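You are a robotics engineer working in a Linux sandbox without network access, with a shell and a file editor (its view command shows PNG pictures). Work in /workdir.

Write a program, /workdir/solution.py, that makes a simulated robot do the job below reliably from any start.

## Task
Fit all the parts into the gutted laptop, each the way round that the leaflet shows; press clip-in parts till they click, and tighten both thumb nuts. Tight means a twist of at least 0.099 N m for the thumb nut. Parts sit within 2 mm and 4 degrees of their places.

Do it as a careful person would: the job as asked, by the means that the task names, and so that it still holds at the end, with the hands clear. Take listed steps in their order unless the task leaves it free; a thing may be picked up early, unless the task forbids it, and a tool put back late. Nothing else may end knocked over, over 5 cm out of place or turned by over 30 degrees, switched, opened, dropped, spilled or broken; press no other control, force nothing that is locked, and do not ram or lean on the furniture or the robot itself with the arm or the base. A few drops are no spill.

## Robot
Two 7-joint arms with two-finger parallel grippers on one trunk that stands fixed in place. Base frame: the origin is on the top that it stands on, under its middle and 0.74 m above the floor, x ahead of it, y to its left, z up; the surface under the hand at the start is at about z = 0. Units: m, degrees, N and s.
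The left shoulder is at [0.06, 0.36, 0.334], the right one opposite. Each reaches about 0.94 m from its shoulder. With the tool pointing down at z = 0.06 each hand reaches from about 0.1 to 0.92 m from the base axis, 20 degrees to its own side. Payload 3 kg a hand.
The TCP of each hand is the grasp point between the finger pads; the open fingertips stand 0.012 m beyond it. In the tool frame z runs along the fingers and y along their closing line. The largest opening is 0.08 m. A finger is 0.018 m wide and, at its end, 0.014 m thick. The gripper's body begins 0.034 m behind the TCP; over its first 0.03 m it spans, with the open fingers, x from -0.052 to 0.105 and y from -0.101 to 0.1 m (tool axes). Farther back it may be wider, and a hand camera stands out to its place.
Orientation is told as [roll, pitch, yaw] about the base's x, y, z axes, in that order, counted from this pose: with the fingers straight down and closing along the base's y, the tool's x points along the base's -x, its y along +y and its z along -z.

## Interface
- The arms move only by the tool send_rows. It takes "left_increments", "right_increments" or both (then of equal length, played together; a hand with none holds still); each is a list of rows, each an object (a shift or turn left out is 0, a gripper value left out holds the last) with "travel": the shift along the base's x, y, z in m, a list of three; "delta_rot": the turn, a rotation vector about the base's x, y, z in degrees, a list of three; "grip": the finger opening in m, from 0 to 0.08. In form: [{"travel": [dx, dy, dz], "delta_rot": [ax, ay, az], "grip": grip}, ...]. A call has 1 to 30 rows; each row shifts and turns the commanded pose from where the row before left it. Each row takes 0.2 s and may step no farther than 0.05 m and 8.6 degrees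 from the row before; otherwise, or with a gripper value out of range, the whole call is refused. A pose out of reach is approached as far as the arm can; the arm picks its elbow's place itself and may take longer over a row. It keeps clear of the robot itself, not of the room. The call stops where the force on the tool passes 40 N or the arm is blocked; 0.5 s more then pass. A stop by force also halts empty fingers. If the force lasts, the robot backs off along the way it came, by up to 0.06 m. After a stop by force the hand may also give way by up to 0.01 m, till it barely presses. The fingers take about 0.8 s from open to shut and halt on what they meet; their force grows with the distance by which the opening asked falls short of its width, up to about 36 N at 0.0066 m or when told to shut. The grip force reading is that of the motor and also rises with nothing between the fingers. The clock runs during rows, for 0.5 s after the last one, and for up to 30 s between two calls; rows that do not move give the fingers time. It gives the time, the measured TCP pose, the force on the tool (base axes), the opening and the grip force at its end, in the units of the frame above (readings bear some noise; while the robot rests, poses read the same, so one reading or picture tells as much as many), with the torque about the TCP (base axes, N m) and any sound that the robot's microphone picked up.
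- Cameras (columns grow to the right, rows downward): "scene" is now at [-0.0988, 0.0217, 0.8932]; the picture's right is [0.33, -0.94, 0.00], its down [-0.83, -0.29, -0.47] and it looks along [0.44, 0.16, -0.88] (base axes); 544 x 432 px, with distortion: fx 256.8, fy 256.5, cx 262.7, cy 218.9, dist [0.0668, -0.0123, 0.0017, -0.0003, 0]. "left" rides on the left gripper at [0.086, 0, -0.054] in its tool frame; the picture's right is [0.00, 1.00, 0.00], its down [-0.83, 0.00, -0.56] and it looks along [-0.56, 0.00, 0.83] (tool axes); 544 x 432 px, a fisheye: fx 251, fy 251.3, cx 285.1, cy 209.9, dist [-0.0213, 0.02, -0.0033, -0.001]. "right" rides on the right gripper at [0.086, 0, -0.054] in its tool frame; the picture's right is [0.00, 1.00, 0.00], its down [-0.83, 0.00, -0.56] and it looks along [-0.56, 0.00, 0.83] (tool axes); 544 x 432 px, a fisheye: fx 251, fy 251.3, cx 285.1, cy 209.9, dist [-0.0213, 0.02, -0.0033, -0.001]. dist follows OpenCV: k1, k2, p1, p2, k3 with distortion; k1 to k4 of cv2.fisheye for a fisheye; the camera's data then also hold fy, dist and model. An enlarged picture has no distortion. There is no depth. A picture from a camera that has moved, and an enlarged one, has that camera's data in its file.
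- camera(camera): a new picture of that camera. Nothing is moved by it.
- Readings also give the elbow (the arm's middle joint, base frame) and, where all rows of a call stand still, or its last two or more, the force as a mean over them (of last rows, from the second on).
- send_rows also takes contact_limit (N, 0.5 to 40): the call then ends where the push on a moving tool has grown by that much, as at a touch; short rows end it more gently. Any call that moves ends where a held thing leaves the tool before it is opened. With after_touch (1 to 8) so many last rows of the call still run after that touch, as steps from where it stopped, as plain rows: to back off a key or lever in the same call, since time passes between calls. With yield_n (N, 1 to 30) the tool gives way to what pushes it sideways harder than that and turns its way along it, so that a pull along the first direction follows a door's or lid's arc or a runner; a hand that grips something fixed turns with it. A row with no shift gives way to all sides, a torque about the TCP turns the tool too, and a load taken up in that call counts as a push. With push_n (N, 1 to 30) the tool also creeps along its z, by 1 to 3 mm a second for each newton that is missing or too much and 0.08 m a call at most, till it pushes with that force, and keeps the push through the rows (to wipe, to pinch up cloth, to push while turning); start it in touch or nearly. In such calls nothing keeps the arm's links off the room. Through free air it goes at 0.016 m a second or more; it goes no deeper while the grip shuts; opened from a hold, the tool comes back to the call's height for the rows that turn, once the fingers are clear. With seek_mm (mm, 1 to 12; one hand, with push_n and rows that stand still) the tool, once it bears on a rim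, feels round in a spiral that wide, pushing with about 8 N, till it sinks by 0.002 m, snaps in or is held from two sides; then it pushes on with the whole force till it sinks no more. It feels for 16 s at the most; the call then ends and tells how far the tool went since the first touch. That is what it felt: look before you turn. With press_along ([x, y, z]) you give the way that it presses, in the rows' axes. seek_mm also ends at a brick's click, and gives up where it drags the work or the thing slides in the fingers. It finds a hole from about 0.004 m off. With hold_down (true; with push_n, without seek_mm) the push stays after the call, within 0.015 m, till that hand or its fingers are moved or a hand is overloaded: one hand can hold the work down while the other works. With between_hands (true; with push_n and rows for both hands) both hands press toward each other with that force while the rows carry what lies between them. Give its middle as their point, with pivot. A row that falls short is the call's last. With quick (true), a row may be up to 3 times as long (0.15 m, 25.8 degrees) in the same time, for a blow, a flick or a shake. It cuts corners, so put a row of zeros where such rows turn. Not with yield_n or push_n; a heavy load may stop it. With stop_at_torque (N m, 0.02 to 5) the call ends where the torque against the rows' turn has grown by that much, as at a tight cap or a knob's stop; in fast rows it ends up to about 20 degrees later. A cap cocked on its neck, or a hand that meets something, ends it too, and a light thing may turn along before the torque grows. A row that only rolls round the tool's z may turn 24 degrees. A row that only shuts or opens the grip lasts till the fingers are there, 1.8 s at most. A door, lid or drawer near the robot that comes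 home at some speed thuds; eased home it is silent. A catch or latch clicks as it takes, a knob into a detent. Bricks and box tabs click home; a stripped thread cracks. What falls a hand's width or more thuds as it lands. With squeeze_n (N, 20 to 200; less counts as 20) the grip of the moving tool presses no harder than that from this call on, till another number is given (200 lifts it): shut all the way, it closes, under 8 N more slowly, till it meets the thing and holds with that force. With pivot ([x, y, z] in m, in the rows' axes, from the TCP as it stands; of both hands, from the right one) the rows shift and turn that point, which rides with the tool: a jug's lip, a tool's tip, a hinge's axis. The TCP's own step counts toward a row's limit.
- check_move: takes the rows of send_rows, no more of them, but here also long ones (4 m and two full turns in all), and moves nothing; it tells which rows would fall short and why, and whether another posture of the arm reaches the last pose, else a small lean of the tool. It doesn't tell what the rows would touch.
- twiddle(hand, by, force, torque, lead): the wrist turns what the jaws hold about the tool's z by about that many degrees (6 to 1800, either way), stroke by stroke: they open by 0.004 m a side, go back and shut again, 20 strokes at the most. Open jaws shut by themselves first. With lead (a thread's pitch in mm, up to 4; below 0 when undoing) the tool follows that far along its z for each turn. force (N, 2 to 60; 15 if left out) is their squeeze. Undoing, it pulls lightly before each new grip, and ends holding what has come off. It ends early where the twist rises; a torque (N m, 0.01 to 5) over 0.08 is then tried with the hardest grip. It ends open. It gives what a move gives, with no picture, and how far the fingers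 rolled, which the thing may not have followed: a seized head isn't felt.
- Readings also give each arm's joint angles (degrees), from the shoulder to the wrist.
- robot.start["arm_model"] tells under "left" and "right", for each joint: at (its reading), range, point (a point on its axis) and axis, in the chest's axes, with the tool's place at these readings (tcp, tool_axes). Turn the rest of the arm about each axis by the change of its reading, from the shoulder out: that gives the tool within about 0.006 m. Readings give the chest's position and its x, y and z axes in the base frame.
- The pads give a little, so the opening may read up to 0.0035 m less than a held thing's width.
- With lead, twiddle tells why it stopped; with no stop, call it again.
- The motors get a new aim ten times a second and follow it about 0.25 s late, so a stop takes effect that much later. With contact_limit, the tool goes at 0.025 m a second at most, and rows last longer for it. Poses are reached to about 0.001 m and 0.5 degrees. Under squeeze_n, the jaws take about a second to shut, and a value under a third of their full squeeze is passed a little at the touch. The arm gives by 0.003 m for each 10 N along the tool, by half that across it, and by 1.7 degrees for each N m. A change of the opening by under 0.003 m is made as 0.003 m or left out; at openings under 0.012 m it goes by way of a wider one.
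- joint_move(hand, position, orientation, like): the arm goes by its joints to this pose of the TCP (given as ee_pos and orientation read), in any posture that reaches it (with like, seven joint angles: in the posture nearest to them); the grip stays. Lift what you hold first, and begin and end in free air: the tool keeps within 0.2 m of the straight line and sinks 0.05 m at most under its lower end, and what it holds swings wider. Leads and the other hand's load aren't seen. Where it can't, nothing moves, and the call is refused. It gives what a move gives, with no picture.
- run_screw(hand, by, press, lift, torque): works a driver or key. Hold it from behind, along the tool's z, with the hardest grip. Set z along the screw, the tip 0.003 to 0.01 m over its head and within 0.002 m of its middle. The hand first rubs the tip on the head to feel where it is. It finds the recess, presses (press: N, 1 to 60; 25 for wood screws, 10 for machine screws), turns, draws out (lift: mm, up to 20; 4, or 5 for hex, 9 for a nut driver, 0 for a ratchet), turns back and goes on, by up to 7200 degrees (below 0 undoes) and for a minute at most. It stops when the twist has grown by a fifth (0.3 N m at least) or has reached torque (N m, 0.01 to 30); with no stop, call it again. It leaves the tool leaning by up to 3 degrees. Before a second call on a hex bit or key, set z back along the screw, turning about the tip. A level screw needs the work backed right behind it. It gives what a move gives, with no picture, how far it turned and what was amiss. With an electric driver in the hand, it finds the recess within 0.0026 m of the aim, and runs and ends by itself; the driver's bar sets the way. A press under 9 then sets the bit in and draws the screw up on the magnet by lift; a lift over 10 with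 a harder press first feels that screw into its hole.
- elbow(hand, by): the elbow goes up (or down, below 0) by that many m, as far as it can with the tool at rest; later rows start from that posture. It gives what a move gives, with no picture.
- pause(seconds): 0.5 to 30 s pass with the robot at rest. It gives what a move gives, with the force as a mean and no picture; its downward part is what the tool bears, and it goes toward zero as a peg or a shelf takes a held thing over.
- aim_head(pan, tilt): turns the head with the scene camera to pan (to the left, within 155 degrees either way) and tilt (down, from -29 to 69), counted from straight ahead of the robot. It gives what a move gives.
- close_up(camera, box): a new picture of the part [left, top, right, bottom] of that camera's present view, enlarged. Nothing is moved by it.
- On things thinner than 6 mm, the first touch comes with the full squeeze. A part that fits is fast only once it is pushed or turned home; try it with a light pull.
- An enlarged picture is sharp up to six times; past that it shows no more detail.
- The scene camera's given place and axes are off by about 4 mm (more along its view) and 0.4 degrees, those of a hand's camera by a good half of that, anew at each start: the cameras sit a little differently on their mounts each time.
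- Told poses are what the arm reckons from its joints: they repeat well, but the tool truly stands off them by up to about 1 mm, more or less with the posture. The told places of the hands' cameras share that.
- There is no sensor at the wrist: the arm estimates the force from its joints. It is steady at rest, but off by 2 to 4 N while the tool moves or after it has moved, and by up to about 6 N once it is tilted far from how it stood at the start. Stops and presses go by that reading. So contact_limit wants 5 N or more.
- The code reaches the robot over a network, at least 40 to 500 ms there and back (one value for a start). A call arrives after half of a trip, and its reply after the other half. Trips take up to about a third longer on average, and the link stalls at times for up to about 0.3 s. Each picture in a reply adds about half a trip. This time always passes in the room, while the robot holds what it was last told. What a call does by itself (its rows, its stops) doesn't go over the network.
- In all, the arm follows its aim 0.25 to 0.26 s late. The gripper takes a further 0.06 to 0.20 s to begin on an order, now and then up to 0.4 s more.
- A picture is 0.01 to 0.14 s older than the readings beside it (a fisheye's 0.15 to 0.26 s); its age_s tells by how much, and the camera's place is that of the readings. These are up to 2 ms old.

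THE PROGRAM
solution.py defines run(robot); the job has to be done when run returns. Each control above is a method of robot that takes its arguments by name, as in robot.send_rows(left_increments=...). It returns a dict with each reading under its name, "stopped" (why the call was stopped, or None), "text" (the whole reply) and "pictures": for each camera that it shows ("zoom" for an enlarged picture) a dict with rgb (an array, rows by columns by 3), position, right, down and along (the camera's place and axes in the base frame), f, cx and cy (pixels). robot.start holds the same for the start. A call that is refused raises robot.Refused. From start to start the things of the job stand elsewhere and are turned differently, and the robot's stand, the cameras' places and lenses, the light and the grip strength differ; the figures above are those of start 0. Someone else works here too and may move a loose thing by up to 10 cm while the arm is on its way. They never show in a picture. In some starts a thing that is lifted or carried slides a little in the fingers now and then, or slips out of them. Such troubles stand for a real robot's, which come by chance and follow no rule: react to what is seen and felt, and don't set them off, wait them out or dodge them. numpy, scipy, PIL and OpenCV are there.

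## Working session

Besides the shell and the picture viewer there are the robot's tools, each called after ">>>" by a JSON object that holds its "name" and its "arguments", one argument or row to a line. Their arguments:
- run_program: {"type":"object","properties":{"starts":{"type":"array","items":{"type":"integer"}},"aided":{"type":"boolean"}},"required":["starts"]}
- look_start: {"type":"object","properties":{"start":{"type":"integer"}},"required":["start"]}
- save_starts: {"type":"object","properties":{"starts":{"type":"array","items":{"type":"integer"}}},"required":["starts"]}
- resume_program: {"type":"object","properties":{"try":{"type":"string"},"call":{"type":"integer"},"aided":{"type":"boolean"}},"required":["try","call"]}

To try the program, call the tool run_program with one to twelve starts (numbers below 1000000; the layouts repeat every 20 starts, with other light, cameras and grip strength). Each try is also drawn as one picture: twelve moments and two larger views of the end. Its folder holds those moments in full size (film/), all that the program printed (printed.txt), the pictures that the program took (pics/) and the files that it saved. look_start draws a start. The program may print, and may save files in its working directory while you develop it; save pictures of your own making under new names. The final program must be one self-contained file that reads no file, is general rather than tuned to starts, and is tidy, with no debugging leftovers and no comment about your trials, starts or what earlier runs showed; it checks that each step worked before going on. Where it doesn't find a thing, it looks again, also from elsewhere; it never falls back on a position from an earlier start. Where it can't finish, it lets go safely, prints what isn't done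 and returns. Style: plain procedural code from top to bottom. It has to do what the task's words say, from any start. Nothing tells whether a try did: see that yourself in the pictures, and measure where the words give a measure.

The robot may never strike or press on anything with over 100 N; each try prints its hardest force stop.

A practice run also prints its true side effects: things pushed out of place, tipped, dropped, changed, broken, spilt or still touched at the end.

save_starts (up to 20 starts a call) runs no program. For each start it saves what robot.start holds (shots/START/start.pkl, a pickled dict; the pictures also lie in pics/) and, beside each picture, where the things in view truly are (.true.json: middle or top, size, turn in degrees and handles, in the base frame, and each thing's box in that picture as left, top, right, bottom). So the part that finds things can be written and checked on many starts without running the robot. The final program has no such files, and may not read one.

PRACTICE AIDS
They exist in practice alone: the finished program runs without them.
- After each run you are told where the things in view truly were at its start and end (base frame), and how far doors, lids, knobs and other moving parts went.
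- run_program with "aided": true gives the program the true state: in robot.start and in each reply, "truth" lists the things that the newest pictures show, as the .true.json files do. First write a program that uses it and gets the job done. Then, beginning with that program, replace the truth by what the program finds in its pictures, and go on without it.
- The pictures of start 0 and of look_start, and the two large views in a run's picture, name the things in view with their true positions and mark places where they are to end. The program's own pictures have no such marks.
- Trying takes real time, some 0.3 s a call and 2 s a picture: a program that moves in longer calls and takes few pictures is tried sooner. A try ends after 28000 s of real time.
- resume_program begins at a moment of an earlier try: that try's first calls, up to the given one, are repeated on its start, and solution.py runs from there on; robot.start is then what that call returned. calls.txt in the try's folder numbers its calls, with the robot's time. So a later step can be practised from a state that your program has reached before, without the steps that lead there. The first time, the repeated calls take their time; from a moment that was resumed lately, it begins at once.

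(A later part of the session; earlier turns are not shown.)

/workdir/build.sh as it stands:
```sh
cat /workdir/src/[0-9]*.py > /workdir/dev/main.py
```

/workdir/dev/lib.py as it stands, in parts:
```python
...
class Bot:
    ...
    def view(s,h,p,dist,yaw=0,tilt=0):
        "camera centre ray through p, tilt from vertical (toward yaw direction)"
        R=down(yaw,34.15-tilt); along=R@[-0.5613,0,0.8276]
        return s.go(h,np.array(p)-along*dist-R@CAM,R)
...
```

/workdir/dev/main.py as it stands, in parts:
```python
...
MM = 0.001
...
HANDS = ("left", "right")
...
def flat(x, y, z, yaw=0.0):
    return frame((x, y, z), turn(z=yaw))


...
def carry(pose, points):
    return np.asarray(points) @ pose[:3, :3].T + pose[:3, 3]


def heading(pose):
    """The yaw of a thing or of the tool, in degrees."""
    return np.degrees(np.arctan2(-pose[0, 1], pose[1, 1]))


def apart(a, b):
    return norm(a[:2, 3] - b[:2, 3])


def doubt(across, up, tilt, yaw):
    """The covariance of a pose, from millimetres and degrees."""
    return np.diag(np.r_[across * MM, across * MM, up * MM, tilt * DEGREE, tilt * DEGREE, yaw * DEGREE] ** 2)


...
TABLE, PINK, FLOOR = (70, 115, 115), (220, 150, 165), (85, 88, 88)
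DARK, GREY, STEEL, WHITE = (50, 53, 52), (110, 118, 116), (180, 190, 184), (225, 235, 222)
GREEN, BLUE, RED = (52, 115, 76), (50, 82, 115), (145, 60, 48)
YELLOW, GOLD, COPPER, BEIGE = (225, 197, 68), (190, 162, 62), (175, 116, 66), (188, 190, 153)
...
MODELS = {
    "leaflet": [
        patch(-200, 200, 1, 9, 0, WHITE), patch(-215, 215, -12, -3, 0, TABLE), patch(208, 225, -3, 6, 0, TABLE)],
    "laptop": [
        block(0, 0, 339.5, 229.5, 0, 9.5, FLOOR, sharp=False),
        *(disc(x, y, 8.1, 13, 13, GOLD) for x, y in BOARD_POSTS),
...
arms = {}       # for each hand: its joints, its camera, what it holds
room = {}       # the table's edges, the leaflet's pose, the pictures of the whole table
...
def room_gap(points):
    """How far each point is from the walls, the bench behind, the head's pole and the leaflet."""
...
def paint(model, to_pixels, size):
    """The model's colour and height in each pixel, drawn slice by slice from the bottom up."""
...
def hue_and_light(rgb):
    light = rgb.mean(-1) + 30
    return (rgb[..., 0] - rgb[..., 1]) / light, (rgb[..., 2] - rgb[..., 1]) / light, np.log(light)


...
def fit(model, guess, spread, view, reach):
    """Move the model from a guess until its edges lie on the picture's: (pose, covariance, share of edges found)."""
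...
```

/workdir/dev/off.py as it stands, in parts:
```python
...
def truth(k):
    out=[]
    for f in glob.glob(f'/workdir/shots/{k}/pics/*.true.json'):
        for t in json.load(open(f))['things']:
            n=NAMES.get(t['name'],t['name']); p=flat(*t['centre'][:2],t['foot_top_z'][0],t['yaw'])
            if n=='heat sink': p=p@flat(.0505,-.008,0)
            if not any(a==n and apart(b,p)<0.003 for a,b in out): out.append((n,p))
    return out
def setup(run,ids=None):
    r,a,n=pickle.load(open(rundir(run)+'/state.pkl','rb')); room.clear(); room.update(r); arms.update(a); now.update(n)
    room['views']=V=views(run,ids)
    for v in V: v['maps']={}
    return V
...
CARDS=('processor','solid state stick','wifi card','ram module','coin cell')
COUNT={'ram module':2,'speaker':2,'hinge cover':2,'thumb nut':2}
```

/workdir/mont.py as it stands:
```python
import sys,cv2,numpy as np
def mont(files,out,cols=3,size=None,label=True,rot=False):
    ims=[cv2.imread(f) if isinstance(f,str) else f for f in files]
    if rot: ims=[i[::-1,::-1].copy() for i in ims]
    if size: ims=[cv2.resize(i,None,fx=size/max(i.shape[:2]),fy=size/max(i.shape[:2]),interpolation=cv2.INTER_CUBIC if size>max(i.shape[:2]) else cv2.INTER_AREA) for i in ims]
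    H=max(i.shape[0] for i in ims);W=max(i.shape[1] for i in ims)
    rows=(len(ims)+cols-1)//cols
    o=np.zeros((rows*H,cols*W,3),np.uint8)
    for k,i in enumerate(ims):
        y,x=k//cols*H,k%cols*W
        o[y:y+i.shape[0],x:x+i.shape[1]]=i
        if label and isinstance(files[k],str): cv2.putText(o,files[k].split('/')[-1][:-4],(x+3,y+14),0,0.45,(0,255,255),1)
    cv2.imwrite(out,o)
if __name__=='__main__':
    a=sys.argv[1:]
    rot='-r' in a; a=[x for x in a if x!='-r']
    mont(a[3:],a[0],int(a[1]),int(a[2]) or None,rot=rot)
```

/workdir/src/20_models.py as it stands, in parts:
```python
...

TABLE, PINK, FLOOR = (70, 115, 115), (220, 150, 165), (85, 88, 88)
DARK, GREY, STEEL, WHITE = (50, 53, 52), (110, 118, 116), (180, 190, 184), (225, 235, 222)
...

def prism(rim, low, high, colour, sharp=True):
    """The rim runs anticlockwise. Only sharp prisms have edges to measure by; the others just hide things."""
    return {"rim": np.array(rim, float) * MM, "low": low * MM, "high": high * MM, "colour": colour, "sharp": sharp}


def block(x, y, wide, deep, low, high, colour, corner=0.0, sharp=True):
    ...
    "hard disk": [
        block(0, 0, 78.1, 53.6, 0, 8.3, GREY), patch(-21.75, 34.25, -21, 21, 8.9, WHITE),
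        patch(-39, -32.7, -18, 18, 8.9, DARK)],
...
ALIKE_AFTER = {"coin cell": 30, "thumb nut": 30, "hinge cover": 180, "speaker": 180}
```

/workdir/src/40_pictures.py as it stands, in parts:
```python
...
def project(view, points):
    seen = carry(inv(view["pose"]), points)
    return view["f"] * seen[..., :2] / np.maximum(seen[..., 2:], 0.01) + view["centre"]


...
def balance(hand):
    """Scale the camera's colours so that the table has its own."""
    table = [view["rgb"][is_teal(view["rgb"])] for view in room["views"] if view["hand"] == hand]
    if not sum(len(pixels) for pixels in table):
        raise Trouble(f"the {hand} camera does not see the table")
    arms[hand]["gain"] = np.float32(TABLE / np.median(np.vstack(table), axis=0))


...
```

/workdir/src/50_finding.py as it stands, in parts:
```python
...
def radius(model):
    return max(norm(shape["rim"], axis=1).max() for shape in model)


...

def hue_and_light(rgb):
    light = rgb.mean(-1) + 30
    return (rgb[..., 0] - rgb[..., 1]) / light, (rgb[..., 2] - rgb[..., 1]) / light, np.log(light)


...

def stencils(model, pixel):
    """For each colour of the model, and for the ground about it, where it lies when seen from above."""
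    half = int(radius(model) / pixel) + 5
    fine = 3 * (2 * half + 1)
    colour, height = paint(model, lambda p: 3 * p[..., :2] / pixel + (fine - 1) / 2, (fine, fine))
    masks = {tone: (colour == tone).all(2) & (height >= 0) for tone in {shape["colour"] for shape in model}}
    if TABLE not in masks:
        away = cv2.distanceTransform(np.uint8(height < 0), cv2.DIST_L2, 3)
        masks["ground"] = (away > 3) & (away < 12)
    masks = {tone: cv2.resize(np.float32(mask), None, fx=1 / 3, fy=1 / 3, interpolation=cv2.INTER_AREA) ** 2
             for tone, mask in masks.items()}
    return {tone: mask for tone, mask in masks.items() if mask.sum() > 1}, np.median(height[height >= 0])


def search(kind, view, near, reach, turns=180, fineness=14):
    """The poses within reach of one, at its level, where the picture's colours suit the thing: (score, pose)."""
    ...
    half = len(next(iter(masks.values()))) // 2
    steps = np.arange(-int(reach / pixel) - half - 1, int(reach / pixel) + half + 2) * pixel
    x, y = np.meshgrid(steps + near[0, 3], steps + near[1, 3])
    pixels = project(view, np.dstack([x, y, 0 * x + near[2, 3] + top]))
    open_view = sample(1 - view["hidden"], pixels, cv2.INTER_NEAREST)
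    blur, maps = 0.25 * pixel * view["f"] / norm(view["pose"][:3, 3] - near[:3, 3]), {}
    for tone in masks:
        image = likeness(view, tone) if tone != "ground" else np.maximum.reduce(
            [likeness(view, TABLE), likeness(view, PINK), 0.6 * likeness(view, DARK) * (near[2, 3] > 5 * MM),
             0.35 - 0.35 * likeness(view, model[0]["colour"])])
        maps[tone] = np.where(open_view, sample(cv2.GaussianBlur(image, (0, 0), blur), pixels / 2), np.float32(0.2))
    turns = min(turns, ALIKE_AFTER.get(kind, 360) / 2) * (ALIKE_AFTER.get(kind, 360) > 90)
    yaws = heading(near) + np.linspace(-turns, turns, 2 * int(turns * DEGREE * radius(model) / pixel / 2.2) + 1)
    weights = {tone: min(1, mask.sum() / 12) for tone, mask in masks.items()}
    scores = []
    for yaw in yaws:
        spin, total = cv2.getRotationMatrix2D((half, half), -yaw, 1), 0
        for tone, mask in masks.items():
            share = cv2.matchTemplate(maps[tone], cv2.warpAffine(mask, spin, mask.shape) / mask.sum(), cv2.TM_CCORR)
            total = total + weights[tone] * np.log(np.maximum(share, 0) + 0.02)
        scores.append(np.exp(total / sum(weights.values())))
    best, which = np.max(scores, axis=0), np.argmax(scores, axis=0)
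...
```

View /workdir/pics/a.png

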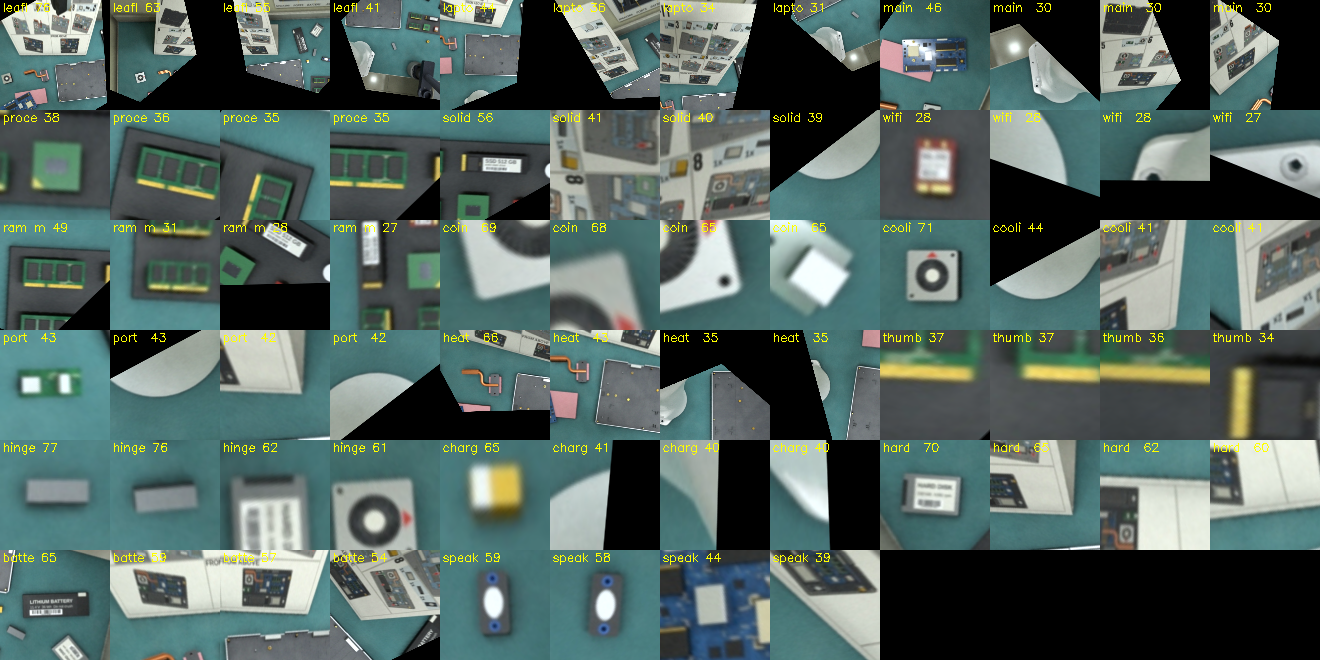

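```bash
cd /workdir/dev; cat > t_col.py <<'E'
from off import *
import collections
CN={getattr(m,n):n for n in 'TABLE PINK FLOOR DARK GREY STEEL WHITE GREEN BLUE RED YELLOW GOLD COPPER BEIGE'.split()}
S=collections.defaultdict(list); Q=collections.defaultdict(list)
for k in range(20):
    V=setup(f'01[678]_start{k}'); [balance(h) for h in HANDS]
    for kind,p in truth(k):
        if kind=='main board' and k not in (0,1,5,7,11,14,17): continue
        for v in V:
            if norm(p[:2,3]-v['point'][:2]-0.1*v['pose'][:2,2])>0.2: continue
            M=MODELS[kind]; q,c,s=fit(M,p,doubt(5,3,0.3,1),v,0.009)
            q,c,s=fit(M,q,doubt(3,3,0.3,1),v,0.002); Q[kind].append(s)
            if s<0.5: continue
            col,h=paint(M,lambda x:project(v,carry(q,x)),v['hidden'].shape); rgb=v['rgb']*arms[v['hand']]['gain']
            for t in {x['colour'] for x in M}:
                mk=cv2.erode(np.uint8((col==t).all(2)),np.ones((3,3),np.uint8))>0
                if mk.sum()>5: S[CN[t],kind].append(np.median(rgb[mk],0))
for kind in Q: print(kind,len(Q[kind]),np.round(np.percentile(Q[kind],[10,50,90]),2),end='; ')
print()
for key in sorted(S):
    x=np.array(S[key]); a,b,l=hue_and_light(x)
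    print(key,len(x),np.median(x,0).round(),'a',np.percentile(a,[5,50,95]).round(2),'b',np.percentile(b,[5,50,95]).round(2),'L',np.percentile(x.mean(1),[5,50,95]).round())
E
time python t_col.py
```

```text
laptop 18 [0.67 0.77 0.86]; main board 8 [0.69 0.8  0.84]; heat sink 29 [0.54 0.65 0.73]; port board 23 [0.56 0.79 0.84]; speaker 48 [0.51 0.71 0.81]; processor 32 [0.43 0.57 0.64]; ram module 68 [0.51 0.57 0.82]; solid state stick 20 [0.44 0.5  0.55]; wifi card 20 [0.59 0.68 0.73]; coin cell 19 [1. 1. 1.]; thumb nut 35 [0.73 0.81 0.9 ]; charging jack 25 [0.77 0.87 0.95]; hinge cover 17 [0.71 0.78 0.95]; cooling fan 13 [0.48 0.87 0.96]; hard disk 1 [0.86 0.86 0.86]; 
('BEIGE', 'main board') 8 [223. 222. 186.] a [-0.    0.    0.01] b [-0.16 -0.15 -0.14] L [197. 210. 232.]
('BLUE', 'main board') 8 [ 79. 107. 146.] a [-0.31 -0.2  -0.14] b [0.19 0.28 0.32] L [ 79. 110. 130.]
('COPPER', 'heat sink') 29 [177. 114.  70.] a [0.39 0.42 0.46] b [-0.32 -0.3  -0.27] L [108. 120. 135.]
('DARK', 'cooling fan') 11 [58. 63. 64.] a [-0.08 -0.05 -0.03] b [-0.01  0.    0.03] L [54. 61. 90.]
('DARK', 'hard disk') 1 [61. 64. 65.] a [-0.03 -0.03 -0.03] b [0.01 0.01 0.01] L [64. 64. 64.]
('DARK', 'heat sink') 28 [68. 65. 68.] a [-0.01  0.06  0.09] b [0.01 0.03 0.05] L [52. 66. 95.]
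('DARK', 'main board') 8 [58. 62. 64.] a [-0.05 -0.04 -0.03] b [-0.01  0.    0.03] L [52. 62. 70.]
('DARK', 'port board') 8 [49. 92. 79.] a [-0.45 -0.39 -0.19] b [-0.15 -0.13 -0.03] L [ 59.  73. 105.]
('DARK', 'ram module') 64 [64. 73. 69.] a [-0.15 -0.1  -0.04] b [-0.08 -0.03  0.  ] L [61. 68. 78.]
('DARK', 'solid state stick') 12 [57. 59. 56.] a [-0.03 -0.02 -0.  ] b [-0.05 -0.02  0.01] L [54. 57. 68.]
('DARK', 'speaker') 44 [64. 72. 74.] a [-0.1  -0.07 -0.05] b [0.01 0.03 0.06] L [51. 70. 94.]
('DARK', 'thumb nut') 18 [99. 89. 24.] a [0.01 0.11 0.29] b [-0.71 -0.6  -0.35] L [ 50.  74. 101.]
('FLOOR', 'laptop') 18 [ 96. 103. 107.] a [-0.05 -0.05 -0.03] b [0.02 0.03 0.04] L [ 92. 102. 110.]
('GOLD', 'laptop') 18 [217. 191.  91.] a [0.05 0.13 0.18] b [-0.54 -0.51 -0.42] L [158. 166. 179.]
('GOLD', 'main board') 8 [169. 153. 101.] a [-0.01  0.07  0.14] b [-0.45 -0.36 -0.28] L [129. 140. 223.]
('GOLD', 'ram module') 50 [210. 209. 131.] a [-0.08 -0.01  0.06] b [-0.43 -0.38 -0.25] L [151. 183. 233.]
('GOLD', 'solid state stick') 11 [193. 176. 106.] a [-0.01  0.08  0.11] b [-0.44 -0.38 -0.33] L [143. 155. 199.]
('GOLD', 'thumb nut') 33 [194. 174.  90.] a [-0.06  0.1   0.16] b [-0.55 -0.47 -0.25] L [105. 153. 233.]
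('GOLD', 'wifi card') 16 [227. 223. 154.] a [-0.05  0.02  0.14] b [-0.38 -0.29 -0.15] L [146. 201. 237.]
('GREEN', 'port board') 22 [ 53. 101.  75.] a [-0.71 -0.48 -0.13] b [-0.31 -0.25 -0.04] L [ 56.  76. 179.]
('GREEN', 'processor') 20 [ 94. 153. 117.] a [-0.45 -0.36 -0.29] b [-0.3  -0.24 -0.17] L [112. 121. 144.]
('GREEN', 'ram module') 20 [ 85. 120. 101.] a [-0.42 -0.26 -0.07] b [-0.25 -0.14  0.  ] L [ 79. 103. 228.]
('GREY', 'hard disk') 1 [201. 216. 224.] a [-0.06 -0.06 -0.06] b [0.03 0.03 0.03] L [214. 214. 214.]
('GREY', 'heat sink') 29 [ 98. 102. 106.] a [-0.06 -0.04 -0.02] b [0.01 0.03 0.05] L [ 87. 102. 128.]
('GREY', 'hinge cover') 17 [125. 135. 138.] a [-0.08 -0.07 -0.05] b [0.01 0.02 0.03] L [115. 132. 158.]
('GREY', 'processor') 20 [138. 156. 166.] a [-0.14 -0.09 -0.07] b [-0.01  0.06  0.07] L [111. 153. 247.]
('RED', 'cooling fan') 11 [181.  94.  90.] a [0.16 0.51 0.69] b [-0.08 -0.02  0.05] L [101. 121. 185.]
('RED', 'wifi card') 13 [129.  77.  70.] a [0.37 0.44 0.52] b [-0.09 -0.05 -0.03] L [ 58.  92. 104.]
('STEEL', 'charging jack') 25 [233. 246. 243.] a [-0.08 -0.03 -0.  ] b [-0.11 -0.02  0.03] L [146. 241. 273.]
('STEEL', 'coin cell') 19 [235. 246. 250.] a [-0.08 -0.05 -0.01] b [-0.02  0.    0.04] L [218. 243. 267.]
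('STEEL', 'cooling fan') 11 [202. 214. 213.] a [-0.12 -0.05 -0.04] b [-0.06 -0.    0.15] L [134. 209. 270.]
('STEEL', 'laptop') 18 [195. 212. 220.] a [-0.08 -0.07 -0.05] b [-0.    0.02  0.03] L [181. 208. 229.]
('STEEL', 'main board') 8 [247. 254. 251.] a [-0.05 -0.03 -0.01] b [-0.04 -0.01  0.01] L [188. 251. 278.]
('STEEL', 'port board') 22 [210. 229. 229.] a [-0.08 -0.05 -0.04] b [-0.02  0.    0.04] L [158. 225. 281.]
('STEEL', 'speaker') 44 [210. 225. 223.] a [-0.07 -0.05 -0.02] b [-0.02  0.    0.04] L [154. 220. 270.]
('WHITE', 'hard disk') 1 [211. 231. 232.] a [-0.08 -0.08 -0.08] b [0. 0. 0.] L [225. 225. 225.]
('WHITE', 'laptop') 18 [185. 197. 196.] a [-0.06 -0.05 -0.03] b [-0.03 -0.01  0.  ] L [179. 193. 212.]
('WHITE', 'main board') 8 [221. 232. 224.] a [-0.05 -0.04 -0.02] b [-0.04 -0.03 -0.02] L [196. 226. 256.]
('WHITE', 'port board') 22 [224. 236. 227.] a [-0.08 -0.04 -0.02] b [-0.06 -0.05 -0.01] L [199. 228. 260.]
('WHITE', 'solid state stick') 12 [199. 214. 214.] a [-0.07 -0.05 -0.02] b [-0.03 -0.    0.04] L [190. 210. 229.]
('WHITE', 'wifi card') 18 [214. 221. 222.] a [-0.06 -0.03 -0.01] b [-0.04 -0.01  0.04] L [176. 220. 237.]
('YELLOW', 'charging jack') 25 [230. 202.  89.] a [0.04 0.15 0.18] b [-0.69 -0.57 -0.5 ] L [135. 174. 196.]
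('YELLOW', 'processor') 6 [222. 219. 121.] a [-0.01  0.01  0.08] b [-0.51 -0.46 -0.42] L [170. 186. 205.]
real	0m27.775s
user	0m27.792s
sys	0m0.139s
```

```bash
cd /workdir; python - <<'E'
p='src/50_finding.py'; s=open(p).read()
a=s.index('def hue_and_light'); b=s.index('def stencils')
s=s[:a]+'''def tint_and_light(rgb):
    """The tint as a complex number, which white glare leaves as it is, and the brightness."""
    red, green, blue = np.moveaxis(rgb, -1, 0)
    return red - 0.94 * green + 1j * (blue - 1.01 * green), rgb.mean(-1)


def likeness(view, colour):
    """How much each pixel looks like the colour, in shade or under glare, from 0 to 1."""
    if colour not in view["maps"]:
        tint, light = tint_and_light(view["rgb"][::2, ::2] * arms[view["hand"]]["gain"])
        own_tint, own_light = tint_and_light(np.float32(colour))
        if abs(own_tint) > 20:
            like = np.exp(-0.5 * (np.angle(tint / own_tint) / 0.26) ** 2) * np.clip(2.4 * np.abs(tint / own_tint) - 0.5, 0, 1)
        else:
            lighter = np.log((light + 30) / (own_light + 30))
            lighter = np.clip(lighter, -0.1 if colour == DARK else -9, 0 if colour in (STEEL, WHITE) else 9)
            like = np.exp(-0.5 * ((np.abs(tint) / (8 + 0.06 * light)) ** 4 + (lighter / 0.28) ** 2))
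        view["maps"][colour] = np.float32(like)
    return view["maps"][colour]


'''+s[b:]
s=s.replace('''0.6 * likeness(view, DARK) * (near[2, 3] > 5 * MM),
             0.35 - 0.35 * likeness(view, model[0]["colour"])])''','''likeness(view, DARK) * (near[2, 3] > 8 * MM),
             0.25 - 0.25 * likeness(view, model[0]["colour"])])''')
s=s.replace('''weights = {tone: min(1, mask.sum() / 12) for tone''','''weights = {tone: 2 if tone == "ground" else min(1, mask.sum() / 20) for tone''')
open(p,'w').write(s)
p='src/20_models.py'; s=open(p).read()
a=s.index('TABLE, PINK'); b=s.index('def prism')
s=s[:a]+'''TABLE, PINK, FLOOR = (70, 115, 115), (220, 150, 165), (94, 101, 104)
DARK, GREY, STEEL, WHITE = (58, 63, 63), (118, 127, 130), (195, 208, 208), (212, 226, 224)
GREEN, BLUE, RED = (62, 118, 88), (62, 90, 128), (145, 72, 66)
YELLOW, GOLD, COPPER, BEIGE = (228, 200, 88), (195, 178, 90), (177, 114, 70), (215, 214, 180)


'''+s[b:]
s=s.replace('block(0, 0, 78.1, 53.6, 0, 8.3, GREY)','block(0, 0, 78.1, 53.6, 0, 8.3, SILVER)').replace('DARK, GREY, STEEL, WHITE = (58, 63, 63), (118, 127, 130), (195, 208, 208), (212, 226, 224)','DARK, GREY, SILVER, STEEL, WHITE = (58, 63, 63), (118, 127, 130), (160, 171, 174), (195, 208, 208), (212, 226, 224)')
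open(p,'w').write(s)
E
sh build.sh; cd dev; cat > t_det.py <<'E'
from off import *
cv2.setNumThreads(1)
for k in map(int,sys.argv[1:]):
    V=setup(f'01[678]_start{k}'); [balance(h) for h in HANDS]; T=truth(k); t0=time.time(); line=[]; res={}
    for kind in MODELS:
        lev=.014 if kind in CARDS else .005 if kind=='main board' else 0; F=[]; t1=time.time(); M=MODELS[kind]
        for i,v in enumerate(V):
            big=kind in('laptop','leaflet')
            F+=[(s,p,i) for s,p in search(kind,v,flat(*v['point'][:2],lev,-90),0.25,25 if big else 180) if room['front']-.02<p[0,3]<room['back'] and room['right']<p[1,3]<room['left'] and (kind=='leaflet' or room_gap(p[None,:3,3])[0]>0)]
        F.sort(key=lambda f:-f[0]); G=[]
        if kind=='leaflet': room['leaflet']=F[0][1]
        else:
            F2=[]
            for s,p,i in F[:12]:
                q,c,e=fit(M,p,doubt(4,4,3 if kind=='main board' else .3,6),V[i],max(0.003,radius(M)/20)); F2.append((s*e,q,i))
            F=sorted(F2,key=lambda f:-f[0])
        for f in F:
            if all(apart(f[1],g[1])>max(0.02,radius(MODELS[kind])*0.6) for g in G): G.append(f)
        n=COUNT.get(kind,1); res[kind]=G[:n+3]; tt=[p for a,p in T if a==kind]; bad=''
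        for p in tt:
            j=[i for i,g in enumerate(G) if apart(g[1],p)<0.02]; per=ALIKE_AFTER.get(kind,360)
            if not j or j[0]>=n: bad+=' MISS%s'%j[:1]
            elif per>90 and abs((heading(G[j[0]][1])-heading(p)+per/2)%per-per/2)>15: bad+=' YAW'
        line.append('%s %s%s'%(kind.split()[-1 if kind in('main board','coin cell','heat sink','cooling fan','thumb nut','charging jack','hard disk') else 0][:4],'/'.join('%d'%(g[0]*100) for g in G[:n+1]),bad))
    pickle.dump(res,open(f'/tmp/det{k}.pkl','wb')); print(k,'%ds'%(time.time()-t0),'; '.join(line),flush=True)
E
export OMP_NUM_THREADS=1 OPENBLAS_NUM_THREADS=1; python t_det.py 0 9 4 & python t_det.py 1 13 15; wait
```

```text
0 28s leaf 76/61; lapt 52/3; boar 54/4; proc 47/15; soli 52/25; wifi 39/27; ram 63/37/16; cell 79/58; fan 76/17; port 44/19; sink 53/10; nut 15/13/11 MISS[]; hing 83/75/35; jack 65/17; disk 67/20; batt 66/19; spea 57/44/19
1 29s leaf 70/54; lapt 51/6; boar 62/7; proc 50/22; soli 38/26; wifi 36/14; ram 48/46/17; cell 78/53; fan 75/14; port 51/16; sink 52/9; nut 15/15/14 MISS[] MISS[]; hing 82/72/33; jack 51/15; disk 64/23; batt 76/17; spea 66/61/19
9 29s leaf 65/49; lapt 49/2; boar 49/3; proc 39/16; soli 50/31; wifi 34/12; ram 52/52/26; cell 72/62; fan 73/14; port 53/19; sink 46/9; nut 13/12/11 MISS[] MISS[]; hing 90/87/28; jack 63/13; disk 63/22; batt 69/17; spea 79/73/15
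13 29s leaf 73/48; lapt 47/4; boar 59/4; proc 40/13; soli 47/26; wifi 50/14; ram 59/38/10; cell 84/52; fan 78/11; port 37/11; sink 49/8; nut 15/14/13 MISS[]; hing 89/74/23; jack 45/22; disk 70/24; batt 67/16; spea 65/55/21
4 28s leaf 67/53; lapt 45/6; boar 44/2; proc 44/20; soli 44/23; wifi 37/20; ram 57/35/13; cell 86/56; fan 51/13; port 54/16; sink 53/9; nut 17/15/13 MISS[] MISS[]; hing 81/76/30; jack 35/15; disk 65/15; batt 60/18; spea 72/64/16
15 28s leaf 77/65; lapt 52/4; boar 57/4; proc 41/17; soli 57/23; wifi 44/2; ram 60/45/15; cell 86/49; fan 36/15; port 40/18; sink 48/7; nut 14/13/12 MISS[]; hing 89/88/32; jack 59/13; disk 70/25; batt 70/17; spea 64/51/17
```

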